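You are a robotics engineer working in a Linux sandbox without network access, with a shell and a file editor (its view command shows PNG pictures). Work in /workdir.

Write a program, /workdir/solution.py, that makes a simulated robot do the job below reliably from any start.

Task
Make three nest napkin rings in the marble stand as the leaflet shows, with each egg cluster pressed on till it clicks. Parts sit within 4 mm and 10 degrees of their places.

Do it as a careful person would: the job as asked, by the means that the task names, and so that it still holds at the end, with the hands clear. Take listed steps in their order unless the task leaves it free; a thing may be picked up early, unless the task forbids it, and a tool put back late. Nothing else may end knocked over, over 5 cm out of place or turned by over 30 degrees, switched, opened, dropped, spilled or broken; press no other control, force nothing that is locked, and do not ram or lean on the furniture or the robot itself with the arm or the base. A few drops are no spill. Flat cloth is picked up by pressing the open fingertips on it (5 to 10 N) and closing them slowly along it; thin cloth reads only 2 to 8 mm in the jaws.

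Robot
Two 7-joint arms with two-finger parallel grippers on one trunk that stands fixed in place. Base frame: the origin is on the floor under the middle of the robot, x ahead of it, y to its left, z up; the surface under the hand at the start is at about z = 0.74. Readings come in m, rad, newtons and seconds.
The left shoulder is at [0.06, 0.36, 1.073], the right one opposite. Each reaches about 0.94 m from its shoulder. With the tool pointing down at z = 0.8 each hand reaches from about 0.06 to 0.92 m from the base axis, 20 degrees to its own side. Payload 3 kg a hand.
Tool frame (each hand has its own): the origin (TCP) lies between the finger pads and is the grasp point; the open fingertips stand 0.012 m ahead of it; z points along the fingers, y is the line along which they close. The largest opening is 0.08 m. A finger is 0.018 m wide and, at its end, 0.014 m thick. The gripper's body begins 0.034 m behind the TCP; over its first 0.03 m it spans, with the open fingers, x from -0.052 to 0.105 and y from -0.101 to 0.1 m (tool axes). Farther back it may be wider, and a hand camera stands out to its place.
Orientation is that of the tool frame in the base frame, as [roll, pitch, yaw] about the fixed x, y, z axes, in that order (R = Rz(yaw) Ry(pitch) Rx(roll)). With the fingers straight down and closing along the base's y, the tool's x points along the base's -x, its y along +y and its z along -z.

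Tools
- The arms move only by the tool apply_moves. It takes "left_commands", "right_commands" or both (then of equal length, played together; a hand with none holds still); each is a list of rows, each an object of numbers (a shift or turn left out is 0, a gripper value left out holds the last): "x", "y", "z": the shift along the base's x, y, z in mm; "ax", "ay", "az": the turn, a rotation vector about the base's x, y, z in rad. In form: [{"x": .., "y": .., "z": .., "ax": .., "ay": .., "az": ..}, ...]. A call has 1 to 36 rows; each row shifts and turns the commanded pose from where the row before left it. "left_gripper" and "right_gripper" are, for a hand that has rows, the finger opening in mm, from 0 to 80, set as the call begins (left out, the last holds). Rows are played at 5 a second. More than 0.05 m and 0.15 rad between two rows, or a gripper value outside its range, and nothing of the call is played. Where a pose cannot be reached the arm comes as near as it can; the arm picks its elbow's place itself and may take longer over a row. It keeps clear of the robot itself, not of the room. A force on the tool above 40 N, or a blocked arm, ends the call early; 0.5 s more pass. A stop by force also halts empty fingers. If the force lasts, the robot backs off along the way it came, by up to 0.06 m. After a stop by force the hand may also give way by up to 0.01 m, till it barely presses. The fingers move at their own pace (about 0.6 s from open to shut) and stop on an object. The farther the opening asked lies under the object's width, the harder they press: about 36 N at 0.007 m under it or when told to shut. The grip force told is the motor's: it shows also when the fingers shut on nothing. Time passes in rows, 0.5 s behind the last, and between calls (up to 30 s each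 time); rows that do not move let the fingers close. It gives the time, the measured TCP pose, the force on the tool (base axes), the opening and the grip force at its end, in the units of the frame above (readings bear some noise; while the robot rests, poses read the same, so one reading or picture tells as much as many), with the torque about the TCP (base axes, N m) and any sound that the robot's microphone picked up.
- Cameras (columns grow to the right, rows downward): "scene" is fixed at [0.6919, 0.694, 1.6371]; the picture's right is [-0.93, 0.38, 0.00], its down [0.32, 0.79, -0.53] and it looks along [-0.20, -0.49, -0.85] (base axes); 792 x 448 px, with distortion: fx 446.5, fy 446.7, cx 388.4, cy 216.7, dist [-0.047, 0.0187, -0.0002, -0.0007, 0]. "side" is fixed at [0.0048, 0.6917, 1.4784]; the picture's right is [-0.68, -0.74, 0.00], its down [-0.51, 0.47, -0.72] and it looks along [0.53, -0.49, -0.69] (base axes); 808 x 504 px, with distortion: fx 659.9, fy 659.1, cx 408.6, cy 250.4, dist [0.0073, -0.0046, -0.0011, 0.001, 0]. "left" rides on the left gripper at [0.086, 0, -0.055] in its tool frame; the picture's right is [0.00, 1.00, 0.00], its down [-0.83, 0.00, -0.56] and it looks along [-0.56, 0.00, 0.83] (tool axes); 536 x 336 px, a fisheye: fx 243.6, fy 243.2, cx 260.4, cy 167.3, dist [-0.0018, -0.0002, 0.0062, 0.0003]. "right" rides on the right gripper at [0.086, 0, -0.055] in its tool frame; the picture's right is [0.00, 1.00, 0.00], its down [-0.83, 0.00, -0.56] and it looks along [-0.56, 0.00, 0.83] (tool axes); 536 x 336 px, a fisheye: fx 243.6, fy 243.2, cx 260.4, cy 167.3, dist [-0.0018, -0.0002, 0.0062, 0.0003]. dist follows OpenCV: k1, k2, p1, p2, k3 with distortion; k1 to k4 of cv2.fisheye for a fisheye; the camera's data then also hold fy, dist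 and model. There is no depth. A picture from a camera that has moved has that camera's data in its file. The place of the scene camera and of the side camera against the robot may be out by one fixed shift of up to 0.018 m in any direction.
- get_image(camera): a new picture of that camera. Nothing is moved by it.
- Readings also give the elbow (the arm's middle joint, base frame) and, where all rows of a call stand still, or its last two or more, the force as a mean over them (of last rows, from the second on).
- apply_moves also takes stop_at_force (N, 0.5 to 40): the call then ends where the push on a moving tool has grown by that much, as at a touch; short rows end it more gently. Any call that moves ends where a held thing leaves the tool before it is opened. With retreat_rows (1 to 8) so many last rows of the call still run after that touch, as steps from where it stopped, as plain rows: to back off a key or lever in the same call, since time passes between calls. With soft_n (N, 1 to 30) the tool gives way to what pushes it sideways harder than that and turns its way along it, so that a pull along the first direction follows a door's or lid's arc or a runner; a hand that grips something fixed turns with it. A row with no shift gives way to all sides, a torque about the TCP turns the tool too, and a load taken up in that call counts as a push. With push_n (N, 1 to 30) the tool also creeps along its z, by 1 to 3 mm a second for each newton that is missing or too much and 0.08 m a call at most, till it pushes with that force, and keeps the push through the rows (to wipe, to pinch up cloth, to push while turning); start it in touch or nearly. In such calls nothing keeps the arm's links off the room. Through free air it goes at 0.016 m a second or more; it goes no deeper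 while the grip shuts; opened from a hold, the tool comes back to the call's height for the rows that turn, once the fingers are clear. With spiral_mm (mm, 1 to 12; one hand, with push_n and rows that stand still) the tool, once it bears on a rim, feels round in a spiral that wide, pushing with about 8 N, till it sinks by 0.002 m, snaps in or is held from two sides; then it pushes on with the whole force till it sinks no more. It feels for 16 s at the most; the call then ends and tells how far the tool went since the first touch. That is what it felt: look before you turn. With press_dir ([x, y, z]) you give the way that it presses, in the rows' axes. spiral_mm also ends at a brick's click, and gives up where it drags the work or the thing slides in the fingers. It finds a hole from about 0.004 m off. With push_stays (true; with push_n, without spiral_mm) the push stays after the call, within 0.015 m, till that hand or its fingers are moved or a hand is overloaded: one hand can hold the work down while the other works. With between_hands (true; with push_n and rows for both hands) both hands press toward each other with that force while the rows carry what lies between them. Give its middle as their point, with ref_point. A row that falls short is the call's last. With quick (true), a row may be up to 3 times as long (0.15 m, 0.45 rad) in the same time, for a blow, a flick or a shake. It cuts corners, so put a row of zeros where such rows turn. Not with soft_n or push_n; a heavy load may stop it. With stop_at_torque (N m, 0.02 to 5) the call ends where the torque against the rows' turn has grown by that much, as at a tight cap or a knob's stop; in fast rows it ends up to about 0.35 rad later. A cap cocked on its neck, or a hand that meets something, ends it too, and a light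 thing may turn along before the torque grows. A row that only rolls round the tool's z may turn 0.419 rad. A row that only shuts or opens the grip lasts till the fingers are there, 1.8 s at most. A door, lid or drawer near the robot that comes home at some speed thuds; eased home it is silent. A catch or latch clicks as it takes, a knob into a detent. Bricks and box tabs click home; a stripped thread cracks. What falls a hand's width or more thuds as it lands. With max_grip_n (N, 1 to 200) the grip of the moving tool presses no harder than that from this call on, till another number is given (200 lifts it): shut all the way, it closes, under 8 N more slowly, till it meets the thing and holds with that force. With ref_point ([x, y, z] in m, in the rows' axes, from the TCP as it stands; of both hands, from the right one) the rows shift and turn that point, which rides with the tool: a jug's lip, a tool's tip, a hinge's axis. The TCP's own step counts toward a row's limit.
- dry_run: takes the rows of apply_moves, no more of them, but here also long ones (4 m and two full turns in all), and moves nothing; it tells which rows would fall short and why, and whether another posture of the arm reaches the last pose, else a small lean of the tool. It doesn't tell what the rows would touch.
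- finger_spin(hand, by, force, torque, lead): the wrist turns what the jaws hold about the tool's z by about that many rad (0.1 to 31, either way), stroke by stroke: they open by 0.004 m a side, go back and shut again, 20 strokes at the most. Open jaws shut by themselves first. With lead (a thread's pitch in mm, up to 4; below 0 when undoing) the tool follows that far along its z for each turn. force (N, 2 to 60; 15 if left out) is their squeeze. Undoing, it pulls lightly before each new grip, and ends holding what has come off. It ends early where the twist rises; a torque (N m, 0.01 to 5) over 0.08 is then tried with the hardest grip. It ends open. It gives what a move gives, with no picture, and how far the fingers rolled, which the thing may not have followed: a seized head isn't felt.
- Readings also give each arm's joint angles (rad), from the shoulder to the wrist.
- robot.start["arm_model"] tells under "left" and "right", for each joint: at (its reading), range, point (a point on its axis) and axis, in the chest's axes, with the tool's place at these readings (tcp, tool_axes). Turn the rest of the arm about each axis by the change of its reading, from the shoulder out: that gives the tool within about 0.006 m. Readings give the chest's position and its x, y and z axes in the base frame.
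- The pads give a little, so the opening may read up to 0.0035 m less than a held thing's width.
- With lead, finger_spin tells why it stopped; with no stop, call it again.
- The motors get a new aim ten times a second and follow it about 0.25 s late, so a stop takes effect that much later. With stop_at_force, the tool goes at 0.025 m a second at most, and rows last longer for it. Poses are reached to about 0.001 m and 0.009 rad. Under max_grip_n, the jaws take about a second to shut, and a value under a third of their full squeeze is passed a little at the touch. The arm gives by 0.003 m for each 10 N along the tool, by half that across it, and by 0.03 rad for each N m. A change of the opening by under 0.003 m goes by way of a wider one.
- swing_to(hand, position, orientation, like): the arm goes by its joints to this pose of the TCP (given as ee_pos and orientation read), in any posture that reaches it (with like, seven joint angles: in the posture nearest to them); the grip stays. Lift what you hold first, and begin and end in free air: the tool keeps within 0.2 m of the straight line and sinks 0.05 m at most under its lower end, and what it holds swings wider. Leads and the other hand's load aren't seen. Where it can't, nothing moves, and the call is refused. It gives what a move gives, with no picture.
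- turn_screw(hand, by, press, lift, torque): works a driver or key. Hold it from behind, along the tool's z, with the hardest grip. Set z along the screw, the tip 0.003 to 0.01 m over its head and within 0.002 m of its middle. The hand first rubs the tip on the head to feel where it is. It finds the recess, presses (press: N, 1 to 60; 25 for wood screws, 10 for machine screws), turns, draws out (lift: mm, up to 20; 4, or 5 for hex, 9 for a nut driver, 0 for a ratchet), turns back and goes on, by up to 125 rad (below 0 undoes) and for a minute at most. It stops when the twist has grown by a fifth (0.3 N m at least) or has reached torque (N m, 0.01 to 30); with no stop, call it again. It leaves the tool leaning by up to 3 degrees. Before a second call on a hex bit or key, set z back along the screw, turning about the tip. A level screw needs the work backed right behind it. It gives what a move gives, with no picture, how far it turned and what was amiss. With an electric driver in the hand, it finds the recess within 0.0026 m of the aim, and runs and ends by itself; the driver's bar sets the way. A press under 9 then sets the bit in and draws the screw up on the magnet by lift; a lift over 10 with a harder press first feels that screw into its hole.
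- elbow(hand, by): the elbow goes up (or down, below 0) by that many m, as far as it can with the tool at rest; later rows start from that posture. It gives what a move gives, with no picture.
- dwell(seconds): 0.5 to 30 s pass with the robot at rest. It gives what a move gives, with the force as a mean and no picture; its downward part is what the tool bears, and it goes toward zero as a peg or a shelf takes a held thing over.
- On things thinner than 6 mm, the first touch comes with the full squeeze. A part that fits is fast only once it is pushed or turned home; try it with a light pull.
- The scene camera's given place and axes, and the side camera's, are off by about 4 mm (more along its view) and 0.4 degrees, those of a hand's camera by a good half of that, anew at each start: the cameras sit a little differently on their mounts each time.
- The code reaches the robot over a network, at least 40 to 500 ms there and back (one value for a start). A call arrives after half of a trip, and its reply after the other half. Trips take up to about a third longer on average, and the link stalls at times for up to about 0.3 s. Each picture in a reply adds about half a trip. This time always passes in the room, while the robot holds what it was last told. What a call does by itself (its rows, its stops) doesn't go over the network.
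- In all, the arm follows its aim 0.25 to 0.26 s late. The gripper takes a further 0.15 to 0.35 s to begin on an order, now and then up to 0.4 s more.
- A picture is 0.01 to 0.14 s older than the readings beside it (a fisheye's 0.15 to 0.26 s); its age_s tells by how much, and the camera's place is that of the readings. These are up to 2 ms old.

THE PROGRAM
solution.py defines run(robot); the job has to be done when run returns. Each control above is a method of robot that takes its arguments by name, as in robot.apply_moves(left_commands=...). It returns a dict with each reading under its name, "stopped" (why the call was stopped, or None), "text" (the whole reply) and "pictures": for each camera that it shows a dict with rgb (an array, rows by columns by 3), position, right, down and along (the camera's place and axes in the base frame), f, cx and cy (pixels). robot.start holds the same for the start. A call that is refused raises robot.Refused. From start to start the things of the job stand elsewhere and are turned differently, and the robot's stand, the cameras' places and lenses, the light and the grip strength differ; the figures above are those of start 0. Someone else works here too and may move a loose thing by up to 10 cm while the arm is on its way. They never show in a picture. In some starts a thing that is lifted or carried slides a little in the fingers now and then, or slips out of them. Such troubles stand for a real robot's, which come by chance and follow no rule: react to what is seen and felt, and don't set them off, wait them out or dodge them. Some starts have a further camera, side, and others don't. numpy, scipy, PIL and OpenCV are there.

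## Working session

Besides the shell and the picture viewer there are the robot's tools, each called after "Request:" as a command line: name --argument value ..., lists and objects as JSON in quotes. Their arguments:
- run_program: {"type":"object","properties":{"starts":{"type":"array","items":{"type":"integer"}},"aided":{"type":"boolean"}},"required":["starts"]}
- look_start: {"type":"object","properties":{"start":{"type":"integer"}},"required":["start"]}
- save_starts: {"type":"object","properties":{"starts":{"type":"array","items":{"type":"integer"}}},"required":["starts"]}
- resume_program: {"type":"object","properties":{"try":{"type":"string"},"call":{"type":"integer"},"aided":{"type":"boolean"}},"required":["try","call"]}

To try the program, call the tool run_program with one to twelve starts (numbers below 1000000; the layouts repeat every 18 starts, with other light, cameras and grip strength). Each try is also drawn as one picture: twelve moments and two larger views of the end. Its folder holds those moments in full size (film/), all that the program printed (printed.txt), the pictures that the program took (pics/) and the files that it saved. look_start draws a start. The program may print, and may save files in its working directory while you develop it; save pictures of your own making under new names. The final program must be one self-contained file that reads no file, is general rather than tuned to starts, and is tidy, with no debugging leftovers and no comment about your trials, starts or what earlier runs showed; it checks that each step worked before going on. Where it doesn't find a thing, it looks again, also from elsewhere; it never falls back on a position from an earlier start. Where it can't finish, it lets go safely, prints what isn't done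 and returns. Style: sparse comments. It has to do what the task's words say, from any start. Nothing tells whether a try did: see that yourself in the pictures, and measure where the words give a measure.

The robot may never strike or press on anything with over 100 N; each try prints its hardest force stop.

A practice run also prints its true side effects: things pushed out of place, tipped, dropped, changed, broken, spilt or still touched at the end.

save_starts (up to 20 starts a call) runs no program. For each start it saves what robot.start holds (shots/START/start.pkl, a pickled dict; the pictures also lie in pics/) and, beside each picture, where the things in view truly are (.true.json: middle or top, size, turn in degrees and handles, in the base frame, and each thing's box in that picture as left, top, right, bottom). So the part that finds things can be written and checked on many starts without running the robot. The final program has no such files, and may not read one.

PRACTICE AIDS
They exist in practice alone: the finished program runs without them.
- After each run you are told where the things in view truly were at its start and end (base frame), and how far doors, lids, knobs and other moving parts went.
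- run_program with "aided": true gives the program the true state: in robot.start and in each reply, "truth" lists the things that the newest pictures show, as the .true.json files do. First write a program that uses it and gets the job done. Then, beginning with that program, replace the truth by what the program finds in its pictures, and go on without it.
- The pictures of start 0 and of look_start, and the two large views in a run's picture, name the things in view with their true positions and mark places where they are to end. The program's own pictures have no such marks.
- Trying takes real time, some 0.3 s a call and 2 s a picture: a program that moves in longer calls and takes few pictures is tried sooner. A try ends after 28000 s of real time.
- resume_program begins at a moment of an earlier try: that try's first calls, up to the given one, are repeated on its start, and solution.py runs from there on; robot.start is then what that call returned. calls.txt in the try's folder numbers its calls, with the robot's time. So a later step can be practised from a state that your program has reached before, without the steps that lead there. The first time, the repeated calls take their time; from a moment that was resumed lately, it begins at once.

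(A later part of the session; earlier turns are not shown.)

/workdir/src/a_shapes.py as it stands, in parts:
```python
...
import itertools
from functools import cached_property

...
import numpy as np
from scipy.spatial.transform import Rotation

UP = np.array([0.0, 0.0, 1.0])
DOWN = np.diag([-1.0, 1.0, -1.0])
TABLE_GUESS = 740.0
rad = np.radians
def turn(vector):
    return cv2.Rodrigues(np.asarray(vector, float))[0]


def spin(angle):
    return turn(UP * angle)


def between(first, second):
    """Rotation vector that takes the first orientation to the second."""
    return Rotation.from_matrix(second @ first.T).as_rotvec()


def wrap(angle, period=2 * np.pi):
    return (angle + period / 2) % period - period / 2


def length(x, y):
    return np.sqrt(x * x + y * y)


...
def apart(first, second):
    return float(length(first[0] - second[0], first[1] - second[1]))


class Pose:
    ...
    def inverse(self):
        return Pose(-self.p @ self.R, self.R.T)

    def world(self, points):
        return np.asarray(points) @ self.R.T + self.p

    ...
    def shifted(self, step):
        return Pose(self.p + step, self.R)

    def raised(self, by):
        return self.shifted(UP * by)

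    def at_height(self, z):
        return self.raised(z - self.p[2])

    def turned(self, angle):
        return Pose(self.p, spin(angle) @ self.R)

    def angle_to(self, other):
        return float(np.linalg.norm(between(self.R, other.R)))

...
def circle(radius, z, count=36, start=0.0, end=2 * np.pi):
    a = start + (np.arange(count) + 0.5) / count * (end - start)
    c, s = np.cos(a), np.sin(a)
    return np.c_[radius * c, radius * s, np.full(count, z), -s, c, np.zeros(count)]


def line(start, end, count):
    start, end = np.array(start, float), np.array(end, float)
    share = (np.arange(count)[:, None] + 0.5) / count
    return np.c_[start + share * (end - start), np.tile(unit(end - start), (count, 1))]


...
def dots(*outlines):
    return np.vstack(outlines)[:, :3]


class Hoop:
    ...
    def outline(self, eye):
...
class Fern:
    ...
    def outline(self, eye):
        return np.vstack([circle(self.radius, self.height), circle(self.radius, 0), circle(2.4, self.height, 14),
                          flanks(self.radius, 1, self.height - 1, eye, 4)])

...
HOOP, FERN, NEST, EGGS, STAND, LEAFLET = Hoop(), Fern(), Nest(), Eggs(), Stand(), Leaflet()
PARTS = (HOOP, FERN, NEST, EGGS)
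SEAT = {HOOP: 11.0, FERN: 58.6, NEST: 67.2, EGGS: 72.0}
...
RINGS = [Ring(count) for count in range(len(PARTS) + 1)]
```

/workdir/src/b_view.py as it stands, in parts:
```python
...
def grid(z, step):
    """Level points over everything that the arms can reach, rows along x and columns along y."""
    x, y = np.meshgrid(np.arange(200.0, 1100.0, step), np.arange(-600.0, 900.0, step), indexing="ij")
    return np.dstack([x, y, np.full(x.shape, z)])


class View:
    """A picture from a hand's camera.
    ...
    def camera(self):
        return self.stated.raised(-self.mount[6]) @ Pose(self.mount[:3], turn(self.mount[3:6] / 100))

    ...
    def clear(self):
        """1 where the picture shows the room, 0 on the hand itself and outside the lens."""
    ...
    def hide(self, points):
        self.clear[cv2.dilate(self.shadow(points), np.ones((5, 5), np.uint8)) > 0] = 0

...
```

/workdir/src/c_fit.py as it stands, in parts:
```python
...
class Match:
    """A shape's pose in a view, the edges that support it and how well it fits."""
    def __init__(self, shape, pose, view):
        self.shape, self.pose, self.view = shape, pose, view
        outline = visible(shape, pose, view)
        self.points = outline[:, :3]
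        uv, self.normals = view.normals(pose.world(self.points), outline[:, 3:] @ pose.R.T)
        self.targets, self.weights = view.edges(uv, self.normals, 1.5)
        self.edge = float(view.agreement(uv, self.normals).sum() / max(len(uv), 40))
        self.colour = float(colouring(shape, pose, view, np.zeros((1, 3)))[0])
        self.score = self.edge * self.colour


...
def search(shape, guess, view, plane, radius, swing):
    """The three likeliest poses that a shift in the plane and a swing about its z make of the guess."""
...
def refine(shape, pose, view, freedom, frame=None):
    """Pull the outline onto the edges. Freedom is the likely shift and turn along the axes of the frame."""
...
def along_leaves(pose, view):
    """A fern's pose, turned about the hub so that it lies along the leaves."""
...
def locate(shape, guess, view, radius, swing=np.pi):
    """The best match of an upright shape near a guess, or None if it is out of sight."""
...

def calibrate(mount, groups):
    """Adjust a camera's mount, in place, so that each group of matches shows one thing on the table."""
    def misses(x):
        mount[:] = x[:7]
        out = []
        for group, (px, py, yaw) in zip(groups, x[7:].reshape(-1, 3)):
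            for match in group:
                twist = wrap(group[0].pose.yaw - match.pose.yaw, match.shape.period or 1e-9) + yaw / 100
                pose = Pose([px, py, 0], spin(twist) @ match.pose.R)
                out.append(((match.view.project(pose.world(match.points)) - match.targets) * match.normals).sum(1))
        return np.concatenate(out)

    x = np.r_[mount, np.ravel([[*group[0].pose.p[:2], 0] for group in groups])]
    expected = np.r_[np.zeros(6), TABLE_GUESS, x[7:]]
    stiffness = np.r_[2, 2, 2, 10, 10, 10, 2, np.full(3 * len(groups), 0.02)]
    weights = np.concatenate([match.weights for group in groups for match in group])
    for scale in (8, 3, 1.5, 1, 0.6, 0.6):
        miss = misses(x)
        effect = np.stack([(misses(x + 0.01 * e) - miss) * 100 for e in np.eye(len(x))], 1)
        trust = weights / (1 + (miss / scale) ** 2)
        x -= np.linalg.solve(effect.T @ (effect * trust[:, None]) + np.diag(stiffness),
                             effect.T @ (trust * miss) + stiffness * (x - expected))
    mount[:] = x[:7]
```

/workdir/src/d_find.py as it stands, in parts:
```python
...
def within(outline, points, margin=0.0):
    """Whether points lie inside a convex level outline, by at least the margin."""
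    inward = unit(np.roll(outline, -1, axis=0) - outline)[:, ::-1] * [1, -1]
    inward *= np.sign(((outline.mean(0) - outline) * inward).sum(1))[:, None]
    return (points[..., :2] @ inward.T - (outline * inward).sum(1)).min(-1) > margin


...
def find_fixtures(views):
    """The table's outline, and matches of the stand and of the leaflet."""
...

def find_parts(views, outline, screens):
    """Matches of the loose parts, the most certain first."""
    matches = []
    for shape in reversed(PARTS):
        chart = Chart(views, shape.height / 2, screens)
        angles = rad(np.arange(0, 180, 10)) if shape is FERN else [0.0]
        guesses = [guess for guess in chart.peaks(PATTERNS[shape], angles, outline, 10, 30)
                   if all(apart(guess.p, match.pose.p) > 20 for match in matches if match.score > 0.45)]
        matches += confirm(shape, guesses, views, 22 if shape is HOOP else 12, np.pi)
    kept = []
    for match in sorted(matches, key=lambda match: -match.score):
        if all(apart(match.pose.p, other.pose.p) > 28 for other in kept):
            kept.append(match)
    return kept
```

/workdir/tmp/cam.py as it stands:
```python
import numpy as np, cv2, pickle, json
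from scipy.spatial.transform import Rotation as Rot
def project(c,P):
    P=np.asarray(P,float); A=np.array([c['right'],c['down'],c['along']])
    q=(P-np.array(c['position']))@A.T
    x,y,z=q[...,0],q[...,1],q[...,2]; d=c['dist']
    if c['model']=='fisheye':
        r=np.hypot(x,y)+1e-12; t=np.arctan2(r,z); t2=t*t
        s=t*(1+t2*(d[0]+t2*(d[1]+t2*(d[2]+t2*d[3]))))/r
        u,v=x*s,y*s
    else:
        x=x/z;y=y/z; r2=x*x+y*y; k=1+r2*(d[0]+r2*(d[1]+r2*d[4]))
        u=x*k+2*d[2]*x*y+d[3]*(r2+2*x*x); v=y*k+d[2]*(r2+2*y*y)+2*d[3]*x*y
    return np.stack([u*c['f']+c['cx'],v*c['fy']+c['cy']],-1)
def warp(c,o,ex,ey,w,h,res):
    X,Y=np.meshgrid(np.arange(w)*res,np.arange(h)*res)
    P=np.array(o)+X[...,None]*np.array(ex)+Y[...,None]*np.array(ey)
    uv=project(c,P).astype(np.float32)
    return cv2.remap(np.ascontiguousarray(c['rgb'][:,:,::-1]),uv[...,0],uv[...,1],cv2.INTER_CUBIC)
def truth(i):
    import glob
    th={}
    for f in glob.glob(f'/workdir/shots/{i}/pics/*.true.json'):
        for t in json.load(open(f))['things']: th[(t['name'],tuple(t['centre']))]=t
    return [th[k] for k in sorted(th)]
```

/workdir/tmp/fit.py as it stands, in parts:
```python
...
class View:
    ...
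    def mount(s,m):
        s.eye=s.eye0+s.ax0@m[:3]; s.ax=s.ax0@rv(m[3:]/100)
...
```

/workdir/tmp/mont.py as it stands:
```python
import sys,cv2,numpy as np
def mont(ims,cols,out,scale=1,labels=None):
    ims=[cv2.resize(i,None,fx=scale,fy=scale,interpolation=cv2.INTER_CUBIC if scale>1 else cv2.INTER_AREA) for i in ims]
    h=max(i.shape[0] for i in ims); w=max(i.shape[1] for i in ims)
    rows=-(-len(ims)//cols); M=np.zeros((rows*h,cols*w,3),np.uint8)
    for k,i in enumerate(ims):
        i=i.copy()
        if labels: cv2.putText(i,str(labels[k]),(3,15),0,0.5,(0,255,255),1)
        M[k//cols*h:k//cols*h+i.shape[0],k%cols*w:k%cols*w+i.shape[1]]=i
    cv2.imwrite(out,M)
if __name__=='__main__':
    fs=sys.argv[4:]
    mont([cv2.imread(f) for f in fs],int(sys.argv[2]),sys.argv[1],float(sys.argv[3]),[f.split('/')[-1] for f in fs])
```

```bash
cd /workdir && python - <<'E'
s=open('/workdir/src/c_fit.py').read()
s=s.replace("self.score = self.edge * self.colour","self.score = self.edge * min(1.0, self.colour / 0.7)")
s=s.replace('''def calibrate(''','''def locate_held(shape, guess, view):
    """The match of a part in the fingers, where it may have slid along the pads or swung between them."""
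    def match_from(pose):
        round_outline = shape is NEST
        pose = refine(shape, pose, view, np.array([1.0, 0.3, 1.0, 0.004, 0.05, 0.0 if round_outline else 0.02]), view.tool)
        return Match(shape, along_leaves(pose, view) if shape is FERN else pose, view)

    steady = match_from(guess)
    pads = view.tool @ Pose(R=turn([np.pi / 2, 0, 0]))
    slid = max(map(match_from, search(shape, guess, view, pads, 12, 0.3)), key=lambda match: match.score, default=steady)
    return slid if slid.score > steady.score + 0.05 else steady


def calibrate(''')
open('/workdir/src/c_fit.py','w').write(s)
s=open('/workdir/src/d_find.py').read()
s=s.replace("def find_parts(views, outline, screens):","def find_parts(views, outline, stand, screens):")
s=s.replace('''        if all(apart(match.pose.p, other.pose.p) > 28 for other in kept):''','''        on_stand = (abs(stand.local(match.pose.p)[:2]) < [156, 38]).all()
        if match.score > 0.27 and not on_stand and all(apart(match.pose.p, other.pose.p) > 28 for other in kept):''')
open('/workdir/src/d_find.py','w').write(s)
E
cat > src/e_arm.py <<'E'


# The arms.

class Setback(Exception):
    """Something isn't as expected, so the table has to be looked over again."""


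def level_tool(x, y, z, yaw=0.0, pitch=0.0):
    return Pose([x, y, z], spin(yaw) @ turn([0, pitch, 0]) @ DOWN)


def clearance(tool, gap, obstacles, load=None):
    """How far the hand, and the points that it carries, stay from the obstacles and the table, less a margin."""
    g = gap / 2
    boxes = [((-9, g, -8), (9, g + 14, 12), 1.5), ((-10, g, -34), (10, g + 27, -8), 1.5),
             ((-21, 0, -110), (21, 101, -34), 6), ((-53, 0, -110), (0, 21, -45), 6),
             ((0, 0, -110), (110, 16, -48), 6), ((-75, 0, -300), (75, 75, -110), 6)]
    if load is not None:
        load = np.c_[load[:, 0], abs(load[:, 1]), load[:, 2]]
        boxes.append((load.min(0) * [1, 0, 1], load.max(0), 0))
    low, high, margin = (np.array(column, float) for column in zip(*boxes))
    local = tool.local(obstacles)
    local = local[(local ** 2).sum(1) < 330 ** 2]
    local[:, 1] = abs(local[:, 1])
    outside = np.maximum(np.maximum(low - local[:, None], local[:, None] - high), 0)
    nearest = (np.sqrt((outside ** 2).sum(2)) - margin).min(initial=100.0)
    corners = [(110, 16, -48), (110, -16, -48), (-53, 0, -45), (0, 101, -34), (0, -101, -34)]
    return min(nearest, tool.world(corners)[:, 2].min() - 10)


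class Arm:
    TOOL_LENGTH, WRIST_OFFSET, SPAN = 207.0, 88.0, 719.0

    def __init__(self, robot, side):
        self.robot, self.side = robot, side
        self.sign = 1 if side == "left" else -1
        start = robot.start
        self.shoulder = 1000 * (np.array(start["chest position"]) + start["arm_model"][side]["point"][0])
        self.rest = level_tool(360, 440 * self.sign, 280)
        self.mount = np.r_[np.zeros(6), TABLE_GUESS]
        self.calibrated = False
        self.bias = Pose()
        self.load = self.held = self.grasp = None
        self.read(start)

    def read(self, reply):
        self.reading = Pose(1000 * np.array(reply[f"{self.side}_ee_pos"]),
                            Rotation.from_euler("xyz", reply[f"{self.side}_orientation"]).as_matrix())
        self.gap = 1000 * reply[f"{self.side}_finger_gap"]
        self.stopped, self.text = reply["stopped"], reply["text"]

    @property
    def pose(self):
        """The tool's pose, made to agree with the latest picture."""
        return self.reading.raised(-self.mount[6]) @ self.bias

    def look(self):
        view = View(self.robot.get_image(camera=self.side)["pictures"][self.side], self.gap, self.mount)
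        self.bias = self.reading.raised(-self.mount[6]).inverse() @ view.tool
        return view

    def twist(self, tool):
        """How far the last joint is from the middle of its range, and the yaw that the middle gives."""
        middle = np.arctan2(tool.p[1] - self.shoulder[1], tool.p[0] - self.shoulder[0]) - self.sign * rad(45)
        return wrap(Pose(R=tool.R @ DOWN).yaw - middle), middle

    def slack(self, tool):
        """How much farther the arm could stretch at this pose."""
        wrist = tool.p + UP * self.mount[6] - self.TOOL_LENGTH * tool.R[:, 2] - self.shoulder
        along = wrist @ tool.R[:, 2]
        return self.SPAN - length(along, np.sqrt(wrist @ wrist - along ** 2) - self.WRIST_OFFSET)

    def reaches(self, tool):
        return (self.slack(tool) > 10 and abs(self.twist(tool)[0]) < rad(150)
                and self.sign * tool.p[1] > -220 and tool.p[0] > 250)

    def sweep(self, start, goal, shares):
        """Poses on the straight way to the goal, turning so that the wrist stays within its range."""
        swing = sum(self.twist(goal)) - sum(self.twist(start))
        rest = between(start.R, spin(-swing) @ goal.R)
        return [Pose(start.p + s * (goal.p - start.p), spin(s * swing) @ turn(s * rest) @ start.R) for s in shares]

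    def steps(self, start, goal, stride, angle):
        """How many steps of that length and turn the way to the goal takes."""
        middle = self.sweep(start, goal, [0.5])[0]
        return int(np.ceil(max(np.linalg.norm(goal.p - start.p) / stride, 2 * start.angle_to(middle) / angle, 1)))

    def rows(self, poses):
        return [dict(zip(("x", "y", "z", "ax", "ay", "az"), map(float, np.r_[b.p - a.p, between(a.R, b.R)])))
                for a, b in zip(poses, poses[1:])]

    def play(self, rows, gap=None, **options):
        options[f"{self.side}_commands"] = rows
        if gap is not None:
            options[f"{self.side}_gripper"] = float(gap)
        self.read(self.robot.apply_moves(**options))
        if self.load and self.gap < 0.5 * self.grasp.width:
            name, self.load = self.load.name, None
            raise Setback(f"a {name} slipped out of the fingers")

    def glide(self, goal, gap=None, still=0):
        """Move through free air, starting and ending gently."""
        count = self.steps(self.pose, goal, 28, 0.088)
        if count > 30:
            self.glide(self.sweep(self.pose, goal, [0.5])[0], gap)
            return self.glide(goal, gap, still)
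        shares = (1 - np.cos(np.linspace(0, np.pi, count + 3))) / 2
        self.play(self.rows(self.sweep(self.pose, goal, shares)) + [{"x": 0.0}] * still, gap)
        if self.stopped:
            raise Setback(f"the {self.side} arm was stopped: {self.stopped}")

    def settle(self, goal, tolerance=0.3):
        for _ in range(5):
            if np.linalg.norm((goal.p - self.pose.p) * [1, 1, 0.5]) < tolerance and self.pose.angle_to(goal) < 0.008:
                return
            self.glide(goal)

    def feel(self, goal, force, stride=2.0):
        """Move slowly till a touch. Tells whether there was one."""
        count = min(self.steps(self.pose, goal, stride, 0.02) + 1, 36)
        self.play(self.rows(self.sweep(self.pose, goal, np.linspace(0, 1, count + 1))), stop_at_force=force)
        return bool(self.stopped)

    def close(self):
        self.play([{"x": 0.0}] * 7, 0, max_grip_n=20)

    def open(self, gap):
        self.load = None
        self.play([{"x": 0.0}] * 4, gap)

    def travel(self, goal, obstacles, gap=None, still=0):
        """Go to the goal by way of the lowest level that is clear."""
        start = self.pose
        load = self.held.world(self.load.hull) if self.load else None
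        shares = np.linspace(0, 1, self.steps(start, goal, 15, 0.12) + 1)
        way, width = self.sweep(start, goal, shares), max(self.gap, gap or 0)
        level = max(start.p[2], goal.p[2])
        while level < 360 and any(clearance(pose.at_height(level), width, obstacles, load) < 12 for pose in way):
            level += 8
        if level > start.p[2] + 3:
            self.glide(start.at_height(level))
        if level > goal.p[2] + 3:
            self.glide(goal.at_height(level), gap)
        self.glide(goal, gap, still)

    def can_follow(self, poses):
        """Whether the robot itself finds these poses within reach, one after the other."""
        way = [self.pose]
        for pose in poses:
            way += self.sweep(way[-1], pose, [1 / 3, 2 / 3, 1])
        return not any("would fall short" in key for key in self.robot.dry_run(**{f"{self.side}_commands": self.rows(way)}))
E
cat > src/f_site.py <<'E'


# Grasps, and what is known of the table.

GRIPS = {HOOP: (22.0, 46.0, 32.0, (0, 180)), FERN: (17.0, 34.0, 1.5, (90, 270)),
         NEST: (49.5, 72.0, 2.5, range(0, 360, 20)), EGGS: (27.5, 52.0, 10.5, range(30, 390, 60))}


class Grasp:
    """The tool's pose in a part's frame, the part's width there and the opening to come in with."""

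    def __init__(self, shape, yaw, pitch, by_post=False):
        self.width, self.opening, tips = (4.0, 24.0, 50.0) if by_post else GRIPS[shape][:3]
        self.by_post, self.pitch = by_post, pitch
        contact = level_tool(0, 0, tips + 5 * np.cos(pitch) + 9 * abs(np.sin(pitch)), yaw, pitch)
        aside = 2.3 * np.cos(3 * (yaw + np.pi / 2)) if shape is EGGS else 0.0
        self.tool = contact @ Pose([0, aside, -7])


PITCHES = rad([0, -12, 12, -22, 22])
GRASPS = {shape: [Grasp(shape, rad(yaw), pitch) for yaw in GRIPS[shape][3] for pitch in PITCHES] for shape in PARTS}
GRASPS[HOOP] += [Grasp(HOOP, rad(yaw), pitch, by_post=True) for yaw in range(0, 360, 30) for pitch in PITCHES]


class Site:
    def __init__(self):
        self.stand = self.leaflet = self.outline = None
        self.loose = []
        self.built = [0] * len(STAND.pockets)

    def pocket(self, index):
        return self.stand @ Pose([STAND.pockets[index], 0, 0])

    def fixtures(self, but=None):
        rings = [self.pocket(i).world(RINGS[count].hull) for i, count in enumerate(self.built) if i != but]
        return [self.stand.world(STAND.hull), self.leaflet.world(LEAFLET.hull), *rings]

    def obstacles(self, but=None):
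        """Points on everything, but for one loose part or the ring in one pocket."""
        if self.stand is None:
            return np.zeros((0, 3))
        edge = dots(*(line([*a, 0], [*b, 0], int(apart(a, b) / 15) + 1)
                      for a, b in zip(self.outline, np.roll(self.outline, 1, axis=0))))
        walls = [edge[edge[:, 0] > self.outline[:, 0].min() + 100] + UP * z for z in range(0, 161, 40)]
        parts = [part.pose.world(part.shape.hull) for part in self.loose if part is not but]
        return np.vstack(self.fixtures(but) + walls + parts)

    def update(self, views):
        self.outline, stands, leaflets = find_fixtures(views)
        for name, matches in (("stand", stands), ("leaflet", leaflets)):
            if not matches or matches[0].score < 0.4:
                raise Setback(f"the {name} wasn't found")
        stand, heading = stands[0].pose, self.stand.yaw if self.stand else rad(-60)
        self.stand = stand.turned(wrap(stand.yaw - heading, np.pi) + heading - stand.yaw)
        self.leaflet = leaflets[0].pose
        self.loose = find_parts(views, self.outline, self.stand, self.fixtures())

    def free_spots(self):
        """Places on the table to put a part down, those with room and near the middle first."""
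        spots, obstacles = grid(0, 25).reshape(-1, 3), self.obstacles()
        spots = spots[within(self.outline, spots, 90) & (spots[:, 0] > 360)]
        room = cKDTree(obstacles[:, :2]).query(spots[:, :2])[0]
        merit = np.minimum(room, 85) - 0.08 * length(spots[:, 0] - 520, spots[:, 1] - self.stand.p[1] / 2)
        return [spots[i] for i in np.argsort(-merit) if room[i] > 58]


def effort(arm, grasp, part, obstacles):
    """A cost for having the hand at a part with this grasp; infinite if it can't be there."""
    tool = part @ grasp.tool
    if not (arm.reaches(tool) and arm.reaches(tool.raised(60))):
        return np.inf
    room = min(clearance(tool.raised(z), grasp.opening, obstacles) for z in (0, 15, 40))
    if room < 1:
        return np.inf
    return (max(0, 10 - room) + 0.1 * max(0, 50 - arm.slack(tool)) + 12 * abs(grasp.pitch)
            + 0.4 * arm.twist(tool)[0] ** 2)
E
sed -i 's/^from scipy.spatial.transform import Rotation/from scipy.spatial import cKDTree\nfrom scipy.spatial.transform import Rotation/' src/a_shapes.py
cat > src/g_job.py <<'E'


# The job.

RELAY_COST = 25.0


class Job:
    def __init__(self, robot):
        self.arms = [Arm(robot, "right"), Arm(robot, "left")]
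        self.site = Site()
        self.surveys = 0

    def travel(self, arm, goal, gap=None, still=0):
        for other in self.arms:
            if other is not arm and self.site.stand:
                self.park(other)
        arm.travel(goal, self.site.obstacles(), gap, still)

    def park(self, arm):
        if np.linalg.norm(arm.pose.p - arm.rest.p) > 20:
            arm.travel(arm.rest, self.site.obstacles())

    def look_from(self, arm, tool, gap=None):
        self.travel(arm, tool, gap, still=1)
        return arm.look()

    def survey(self):
        """Look the whole table over, each time from slightly different places."""
        shift, yaw = [(0, 0), (35, 0.3), (-35, -0.3)][self.surveys % 3]
        self.surveys += 1
        stations = {"right": [(680, -170), (420, -170)], "left": [(420, 130), (645, 130), (645, 430), (420, 430)]}
        views = []
        for arm in self.arms:
            for x, y in stations[arm.side]:
                views.append(self.look_from(arm, level_tool(x - abs(shift), y + shift, 220, yaw), None if arm.load else 80))
                if arm.load:
                    views[-1].hide((views[-1].tool @ arm.held).world(arm.load.hull))
            self.park(arm)
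        self.site.update(views)

    def calibrate(self, arm):
        """Find how the camera sits on the hand, from views of the same things from several sides."""
        things = [(STAND, self.site.stand)] + [(part.shape, part.pose) for part in self.site.loose]
        places = np.array([pose.p for _, pose in things])
        obstacles = self.site.obstacles()

        def stations(spot):
            return [level_tool(*spot[:2], z, rad(yaw), rad(pitch)) for yaw, pitch, z in
                    ((60, 0, 115), (30, -15, 135), (0, 0, 100), (-30, 20, 125), (-60, 0, 115))]

        spots = grid(0, 30).reshape(-1, 3)
        richness = np.exp(-(np.linalg.norm(spots[:, None] - places, axis=2) / 110) ** 2) @ np.r_[3, np.ones(len(things) - 1)]
        for spot in spots[np.argsort(-richness)]:
            if all(arm.reaches(tool) and clearance(tool, 80, obstacles) > 12 for tool in stations(spot)):
                break
        views = [self.look_from(arm, tool, 80) for tool in stations(spot)]
        for radius, swing in ((14, 0.1), (4, 0.02)):
            groups = []
            for shape, pose in things:
                matches = [locate(shape, pose, view, radius, swing) for view in views
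                           if np.linalg.norm(view.camera.p - pose.p) < 300]
                groups.append([match for match in matches if match and match.score > 0.3])
            groups = [group for group in groups if len(group) > 2]
            if not groups:
                raise Setback(f"nothing showed to check the {arm.side} camera by")
            calibrate(arm.mount, groups)
            things = [(group[0].shape, Pose(np.mean([match.pose.p for match in group], axis=0), group[0].pose.R))
                      for group in groups]
        arm.calibrated = True

    def options(self, shape, pose, index, obstacles):
        """(cost, arm, grasp) for the ways to take a part; those that need it put down and taken anew cost more."""
        seat, around = self.site.pocket(index).raised(SEAT[shape]), self.site.obstacles(index)
        found = []
        for arm, grasp in itertools.product(self.arms, GRASPS[shape]):
            cost = effort(arm, grasp, pose, obstacles)
            if cost < np.inf:
                placing = min(effort(arm, grasp, alike, around) for alike in same_looking(shape, seat))
                found.append((cost + (RELAY_COST + 5 if grasp.by_post else min(placing, RELAY_COST)), arm, grasp))
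        return found

    def choose(self, shape, index, only=None):
        """The loose part, the arm and the grasp to go on with."""
        needed = sum(count <= PARTS.index(shape) for count in self.site.built)
        parts = [only] if only else [part for part in self.site.loose if part.shape is shape][:needed]
        choices = [(cost + 0.01 * np.linalg.norm(arm.pose.p - part.pose.p), part, arm, grasp) for part in parts
                   for cost, arm, grasp in self.options(shape, part.pose, index, self.site.obstacles(part))]
        if not choices:
            raise Setback(f"no {shape.name} was found within reach")
        return min(choices, key=lambda choice: choice[0])[1:]

    def fetch(self, shape, index):
        """Pick up a part; gives the arm that holds it."""
        part, arm, grasp = self.choose(shape, index)
        for _ in range(3):
            if not arm.calibrated:
                self.calibrate(arm)
            above = (part.pose @ grasp.tool).raised(50 if shape is HOOP else 42)
            match = locate(shape, part.pose, self.look_from(arm, above, grasp.opening), 14, 0.25)
            if not match or match.score < 0.3:
                raise Setback(f"a {shape.name} is no longer where it was")
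            part.pose = match.pose
            tool = part.pose @ grasp.tool
            if tool.angle_to(above) < 0.3 and effort(arm, grasp, part.pose, self.site.obstacles(part)) < np.inf:
                self.grip(arm, part, grasp)
                return arm
            _, arm, grasp = self.choose(shape, index, part)
        raise Setback(f"no way to grasp a {shape.name} was found")

    def grip(self, arm, part, grasp):
        shape, tool = part.shape, part.pose @ grasp.tool
        arm.glide(tool.at_height(shape.height + 20))
        if arm.feel(tool.raised(2.5), 5, 4.0):
            raise Setback(f"the fingers met something beside a {shape.name}")
        arm.settle(tool.raised(2.5), 0.6)
        if arm.feel(tool, 4, 1.0):
            arm.glide(arm.pose.raised(1.0))
        arm.close()
        if abs(arm.gap - grasp.width) > 3:
            arm.open(grasp.opening)
            raise Setback(f"the fingers didn't get hold of a {shape.name}")
        nominal = grasp.tool.inverse()
        along_pads = arm.pose.local(part.pose.p) - nominal.p
        arm.load, arm.grasp, arm.held = shape, grasp, nominal.shifted(along_pads * [1, 0, 1])
        self.site.loose.remove(part)
        arm.glide(arm.pose.raised(12))

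    def check_load(self, arm, view):
        """Measure how the part sits in the fingers, and keep it out of the view's other measurements."""
        match = locate_held(arm.load, view.tool @ arm.held, view)
        if match.score > 0.25:
            arm.held = view.tool.inverse() @ match.pose
        view.hide((view.tool @ arm.held).world(arm.load.hull))
        return match.score > 0.25

    def put_down(self, arm, index):
        """Put the held part on a free spot from which it can go to its place."""
        shape, grasp, obstacles = arm.load, arm.grasp, self.site.obstacles()
        yaw = (arm.pose @ arm.held).yaw
        choices = []
        for spot in self.site.free_spots():
            for angle in rad(np.arange(0, 360, 45)):
                pose = Pose(spot, spin(yaw + angle))
                cost = effort(arm, grasp, pose, obstacles)
                if cost < np.inf:
                    onward = min((option[0] for option in self.options(shape, pose, index, obstacles)), default=np.inf)
                    if onward < RELAY_COST:
                        choices.append((cost + onward + abs(wrap(angle)), pose))
            if len(choices) > 5:
                break
        if not choices:
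            raise Setback(f"there is no free spot for a {shape.name}")
        pose = min(choices, key=lambda choice: choice[0])[1]
        self.check_load(arm, self.look_from(arm, pose.raised(35) @ arm.held.inverse()))
        tool = pose @ arm.held.inverse()
        arm.glide(tool.raised(12))
        arm.feel(tool.raised(-4), 3, 1.5)
        arm.open(grasp.opening)
        arm.glide(arm.pose.at_height(shape.height + 30))
        self.site.loose.insert(0, SimpleNamespace(shape=shape, pose=pose))

    def insert(self, arm, index):
        """Put the held part in its place. Tells whether the way it is held allowed that."""
        shape, grasp, ring = arm.load, arm.grasp, RINGS[self.site.built[index]]
        for attempt in range(4):
            pocket, around = self.site.pocket(index), self.site.obstacles(index)
            seats = same_looking(shape, pocket.raised(SEAT[shape]))
            costs = [effort(arm, grasp, seat, around) for seat in seats]
            if grasp.by_post or min(costs) == np.inf:
                return False
            seat = seats[int(np.argmin(costs))]
            tool = seat.at_height(ring.top + 18) @ arm.held.inverse()
            aside = tool.R[:, 1] * (24 if shape in (HOOP, FERN) else 0) * (-1) ** attempt
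            view = self.look_from(arm, tool.shifted(aside).raised(8 * (shape is not HOOP)))
            if not self.check_load(arm, view) or (view.tool @ arm.held).tilt > 0.2:
                return False
            match = locate(ring, pocket, view, 9, 0.04)
            if not match or match.score < 0.3:
                raise Setback("the stand is no longer where it was")
            self.site.stand = self.site.stand.shifted(match.pose.p - pocket.p)
            if shape is HOOP:
                self.site.stand = self.site.stand.turned(wrap(match.pose.yaw - pocket.yaw))
                seat = seat.turned(wrap(match.pose.yaw - pocket.yaw))
            seat = seat.shifted(match.pose.p - pocket.p)
            if self.lower(arm, seat, ring.top):
                arm.open(grasp.opening)
                self.site.built[index] += 1
                arm.glide(arm.pose.raised(45), still=1)
                return True
            arm.glide(arm.pose.raised(15))
        return False

    def lower(self, arm, seat, rim):
        """Feel the held part past the rim of its pocket or the tip of its post, and home."""
        shape, tool = arm.load, seat @ arm.held.inverse()
        entry = rim - seat.p[2]
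        arm.glide(tool.raised(entry + 8))
        for offset in WIGGLES[shape is HOOP]:
            aim = tool.shifted(seat.R @ np.r_[offset, 0])
            arm.settle(aim.raised(entry + 2.5))
            arm.feel(arm.pose.at_height(aim.p[2] - 3), 4, 1.0)
            if arm.pose.p[2] - aim.p[2] < entry - 2.5 or "snap" in arm.text:
                break
            arm.glide(arm.pose.raised(3))
        else:
            return False
        heard = "snap" in arm.text
        if shape is EGGS or arm.pose.p[2] - aim.p[2] > 1.5:
            arm.feel(arm.pose.at_height(aim.p[2] - 8), 14 if shape is EGGS else 8, 1.0)
            heard |= "snap" in arm.text
        return heard if shape is EGGS else arm.pose.p[2] - aim.p[2] < 3

    def check_ring(self, arm, index):
        view = arm.look()
        pocket, count = self.site.pocket(index), self.site.built[index]
        shape = PARTS[count - 1]
        match = locate(shape, pocket.raised(SEAT[shape]), view, 6, 0.3)

    def step(self, shape, index):
        arm = next((arm for arm in self.arms if arm.load), None) or self.fetch(shape, index)
        if self.insert(arm, index):
            self.check_ring(arm, index)
        else:
            self.put_down(arm, index)

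    def work(self):
        surveyed, setbacks = False, 0
        for level, shape in enumerate(PARTS):
            while level in self.site.built:
                try:
                    if not surveyed:
                        self.survey()
                        surveyed = True
                    self.step(shape, self.site.built.index(level))
                except Setback as setback:
                    print(setback)
                    surveyed, setbacks = False, setbacks + 1
                    if setbacks > 6:
                        return


WIGGLES = {True: [(0, 0), (0, 0.7), (0, -0.7)], False: [(0, 0)]}


def same_looking(shape, pose):
    """The poses in which a part looks the same as in this one."""
    count = {HOOP: 2, FERN: 2, NEST: 12, EGGS: 1}[shape]
    return [pose.turned(2 * np.pi * i / count) for i in range(count)]


def run(robot):
    job = Job(robot)
    job.work()
    for arm in job.arms:
        job.park(arm)
E
sed -i 's/^from functools import cached_property/from functools import cached_property\nfrom types import SimpleNamespace/' src/a_shapes.py
cat > src/z_dev.py <<'E'


# ---- development tail ----
import pickle, time, traceback, sys
np.set_printoptions(precision=1, suppress=True, linewidth=220)
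_LOG = open('log.txt', 'w'); _SHOTS = []; _ST = {'n': 0, 'clock': 0, 'truth': None}
def _log(*a):
    print(f"[{_ST['n']} {_ST['clock']:.0f}s]", *a, file=_LOG, flush=True)
def _pp(p): return f"{p.p} yaw {np.degrees(p.yaw):.1f} tilt {np.degrees(p.tilt):.1f}"
def _tp(p): return f"{p.p} yaw {np.degrees(Pose(R=p.R @ DOWN).yaw):.1f} tilt {180 - np.degrees(p.tilt):.1f}"
class _Robot:
    def __init__(s, r): s.r = r; s.start = r.start; s.Refused = r.Refused
    def __getattr__(s, k):
        f = getattr(s.r, k)
        def g(**kw):
            _ST['n'] += 1
            o = f(**kw); _ST['clock'] = o.get('clock', _ST['clock']) or _ST['clock']
            if o.get('truth'): _ST['truth'] = o['truth']
            if k == 'apply_moves':
                side = 'left' if 'left_commands' in kw else 'right'
                rows = kw[side + '_commands']
                extra = [l[:220] for l in o['text'].split('\n') if l.strip() and not l.startswith(('left_', 'right_', 'chest', 'clock', 'stopped', 'truth'))]
                _log('   ', side[0], len(rows), np.array([sum(r.get(c, 0) for r in rows) for c in 'xyz']), {a: b for a, b in kw.items() if 'commands' not in a},
                     '->', np.array(o[side + '_ee_pos']) * 1000, 'gap', round(o[side + '_finger_gap'] * 1000, 1), 'F', o[side + '_wrist_force'], (o['stopped'] or '')[:200], extra or '')
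            return o
        return g
def _wrap(owner, name, after):
    f = owner[name] if isinstance(owner, dict) else getattr(owner, name)
    def g(*a, **k):
        r = f(*a, **k); after(r, *a, **k); return r
    if isinstance(owner, dict): owner[name] = g
    else: setattr(owner, name, g)
def _shot(view, arm):
    view.no = len(_SHOTS)
    _SHOTS.append(dict(cam=view.data, gap=view.gap, mount=arm.mount.copy(), side=arm.side, call=_ST['n'], fits=[], truth=_ST['truth'],
                       load=arm.load and arm.load.name, held=arm.load and (arm.held.p, arm.held.R)))
    _log('look', view.no, arm.side, _tp(view.tool), 'bias', arm.bias.p, np.degrees(between(np.eye(3), arm.bias.R)))
def _name(s): return getattr(s, 'name', None) or f'ring{len(s.parts)}'
def _fit(m, shape, guess, view, *a, **k):
    if m: _SHOTS[view.no]['fits'].append((_name(shape), m.pose.p, m.pose.R, m.score))
    if sys._getframe(2).f_code.co_name not in ('confirm', 'calibrate', '<listcomp>'):
        _log('fit', _name(shape), m and f"{_pp(m.pose)} off {view.tool.R.T @ (m.pose.p - guess.p)} rot {np.degrees(view.tool.R.T @ between(guess.R, m.pose.R))} score {m.score:.2f} e {m.edge:.2f} c {m.colour:.2f} n {len(m.points)}")
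_wrap(Arm, 'look', _shot); _wrap(globals(), 'locate', _fit); _wrap(globals(), 'locate_held', _fit)
_wrap(globals(), 'calibrate', lambda r, m, g: _log('calibrate', np.round(m, 2).tolist(), [(x[0].shape.name, len(x)) for x in g]))
_wrap(Site, 'update', lambda r, s, v: _log('site stand', _pp(s.stand), 'leaflet', _pp(s.leaflet), *[f"\n      {p.shape.name} {_pp(p.pose)} {p.score:.2f}" for p in s.loose]))
_wrap(Job, 'choose', lambda r, *a: _log('CHOOSE', r[0].shape.name, _pp(r[0].pose), r[1].side, 'post' * r[2].by_post, _tp(r[0].pose @ r[2].tool)))
_wrap(Job, 'lower', lambda r, j, arm, seat, rim: (_log('LOWER', arm.load.name, r, (arm.pose @ arm.held).p - seat.p), r or print('miss', arm.load.name, _ST['n'])))
_wrap(Job, 'put_down', lambda r, *a: (_log('PUT DOWN'), print('put down', _ST['n'])))
_wrap(Setback, '__init__', lambda r, s, *a: _log('SETBACK', *a))
_run = run
def run(robot):
    t0 = time.process_time()
    try: _run(_Robot(robot))
    except Exception:
        _log(traceback.format_exc()); print(traceback.format_exc()[-500:])
    finally:
        pickle.dump(_SHOTS, open('shots.pkl', 'wb'))
        print('calls', _ST['n'], 'pics', len(_SHOTS), 'clock', _ST['clock'], 'cpu', round(time.process_time() - t0))
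E
cat > build.sh <<'E'
#!/bin/sh
cd /workdir
if [ "$1" = final ]; then cat src/[a-y]_*.py > solution.py; else cat src/*.py > solution.py; fi
python -c "import ast;ast.parse(open('solution.py').read())" && wc -l solution.py
E
chmod +x build.sh; ./build.sh
cat > tmp/plan.py <<'E'
from dev import *
import time
class R: pass
for i in map(int,sys.argv[1:]):
    r=R(); r.start=pickle.load(open(f'shots/{i}/start.pkl','rb'))
    j=Job(r); T=things(i); s=j.site
    s.stand=[p for k,p in T if k is STAND][0]
    L=[p for k,p in T if k is LEAFLET]
    s.leaflet=L[0] if L else Pose([max(p.p[0] for k,p in T if k is HOOP)+50,0,0])
    s.outline=np.array([[250,-600],[1100,-600],[1100,900],[250,900.]])
    s.loose=[SimpleNamespace(shape=k,pose=p) for k,p in T if k in PARTS]
    out=[];t0=time.time()
    for shape in PARTS:
        for idx in range(3):
            try: part,arm,g=j.choose(shape,idx)
            except Setback as e: out.append('FAIL '+str(e)); continue
            c=[c for c,a,gg in j.options(shape,part.pose,idx,s.obstacles(part)) if a is arm and gg is g][0]
            out.append(f"{shape.name[0]}{arm.side[0].upper()}{'P'*g.by_post}{np.degrees(g.pitch):.0f}:{c:.0f}")
            s.loose.remove(part); s.built[idx]+=1
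    print(i,bool(L),*out,round(time.time()-t0,1))
E
python tmp/plan.py $(seq 0 17)
```

```text
1244 solution.py
0 False hL0:0 hL0:1 hL0:1 fL0:1 fL0:0 fL-22:15 nL0:0 nL12:5 FAIL no nest was found within reach eL0:1 eL-12:33 FAIL no egg cluster was found within reach 8.8
1 False hL0:0 hL0:1 hLP-12:35 fL0:0 fL0:1 fL0:3 nL0:0 nR0:2 nR0:6 eL0:1 eR12:10 eR22:17 25.0
2 False hL0:1 hL0:1 hL-22:16 fL0:1 fL0:1 fL0:1 nR0:0 nL0:0 nL0:1 eR0:0 eL0:3 eL12:6 39.3
3 False hL0:0 hL0:1 hL0:5 fL0:1 fL0:1 fL0:2 nR0:0 nR0:0 nL0:1 eR0:3 eR-12:9 eR22:15 41.8
4 True hL0:1 hL0:1 hL0:1 fL0:0 fL0:0 fL0:0 nR0:0 nR0:0 nR-12:8 eR0:1 eR0:2 eR-22:33 28.2
5 True hL0:0 hL0:0 hL0:1 fL0:1 fL0:1 fL-12:9 nR0:2 nR0:0 nL0:5 eR0:3 eL0:3 eR0:7 28.6
6 True hL0:0 hL0:0 hL0:5 fL0:1 fL0:1 fL22:16 nL0:1 nR0:0 nR0:0 eL0:4 eR0:1 eR0:1 37.6
7 True hL0:0 hL0:0 hR0:0 fL0:1 fL0:2 fL0:2 nL0:0 nL0:0 nR0:3 eL0:4 eR0:2 eR12:11 21.7
8 True hL0:0 hL0:1 hL0:0 fL0:1 fL0:1 fR0:4 nL0:0 nR0:0 nR12:6 eR0:0 eR0:2 eR0:2 31.7
9 True hL0:0 hL22:18 hLP0:30 fL0:0 fL0:0 fL0:1 nL0:0 nL0:0 nL-12:9 eL0:1 eL0:0 eL0:1 16.0
10 True hL0:0 hL0:1 hLP0:30 fL0:0 fL0:1 fL0:2 nL0:0 nL0:1 nR-12:9 eL0:0 eL0:1 eR0:1 16.3
11 True hL0:0 hL0:1 hL0:1 fL0:0 fL0:1 fL0:0 nR0:0 nR0:0 nR-12:5 eL0:0 eL0:0 eL0:2 29.8
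12 False hL0:0 hL0:1 hLP0:30 fL0:1 fL0:1 fL0:1 nL0:0 nR-12:7 nR-22:17 eL0:1 eL0:2 eL12:6 11.2
13 False hL0:1 hL0:0 hL0:1 fL0:0 fL0:1 fL0:0 nL0:0 nL0:0 nL0:3 eL0:0 eL0:0 eL-22:12 27.7
14 True hL0:1 hL0:1 hLP0:30 fL0:1 fL0:1 fL0:1 nR0:1 nR0:0 nL0:3 eR0:2 eL0:1 eR-22:14 35.7
15 True hL0:0 hL0:0 hL0:1 fL0:1 fL0:1 FAIL no fern was found within reach nL0:0 nL0:0 nR0:2 eL0:2 eL0:2 eR-12:8 35.1
16 True hL0:1 hL0:1 hL0:1 fL0:0 fL0:0 fL0:0 nR0:0 nL0:0 nR0:0 eR0:0 eR0:0 eR0:7 24.5
17 False hL0:0 hL0:0 hLP-12:35 fL0:0 fL0:1 FAIL no fern was found within reach nL0:0 nL0:0 nR0:0 eL0:5 eR-12:9 eR-12:10 21.2
```

```bash
cd /workdir && cat > tmp/lay.py <<'E'
from dev import *
ims=[]
for i in map(int,sys.argv[1:]):
    im=np.full((520,640,3),255,np.uint8)
    for k,p in things(i):
        P=p.world(k.hull); P=P[P[:,2]<70]
        for q in P: cv2.circle(im,(int((680-q[1])*0.6),int((1000-q[0])*0.7)),1,{HOOP:(0,0,0),FERN:(0,160,0),NEST:(0,60,140),EGGS:(255,0,0)}.get(k,(128,128,128)),-1)
    ims.append(im)
    T=things(i)
    for k,p in T:
        if k is FERN:
            print(i,p.p,round(np.degrees(p.yaw)),[(kk.name,p.local(pp.p)[:2].round()) for kk,pp in T if pp is not p and apart(p.p,pp.p)<110],[pp.local(p.p) for kk,pp in T if kk in(LEAFLET,STAND)])
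mont(ims,2,'tmp/a.png')
E
python tmp/lay.py 15 17
```

```text
15 [704. 641.   0.] -82 [] [array([-90.21, 362.31,   0.  ]), array([-315.45,  213.21,    0.  ])]
15 [729. 463.   0.] 159 [('fern', array([-37.,  90.])), ('hoop', array([ 89., -45.]))] [array([-68.32, 183.9 ,   0.  ]), array([-137.46,  188.18,    0.  ])]
15 [731. 366.   0.] -87 [('egg cluster', array([ 95., -27.])), ('fern', array([-97.,   3.]))] [array([-68.01,  86.88,   0.  ]), array([-43.66, 163.36,   0.  ])]
17 [559. 233.   0.] -79 [] [array([ -37.11, -108.66,    0.  ])]
17 [605. 526.   0.] 74 [] [array([-330.87,  -67.78,    0.  ])]
17 [773. 299.   0.] -164 [('hoop', array([  14., -105.]))] [array([-106.83,  104.15,    0.  ])]
```

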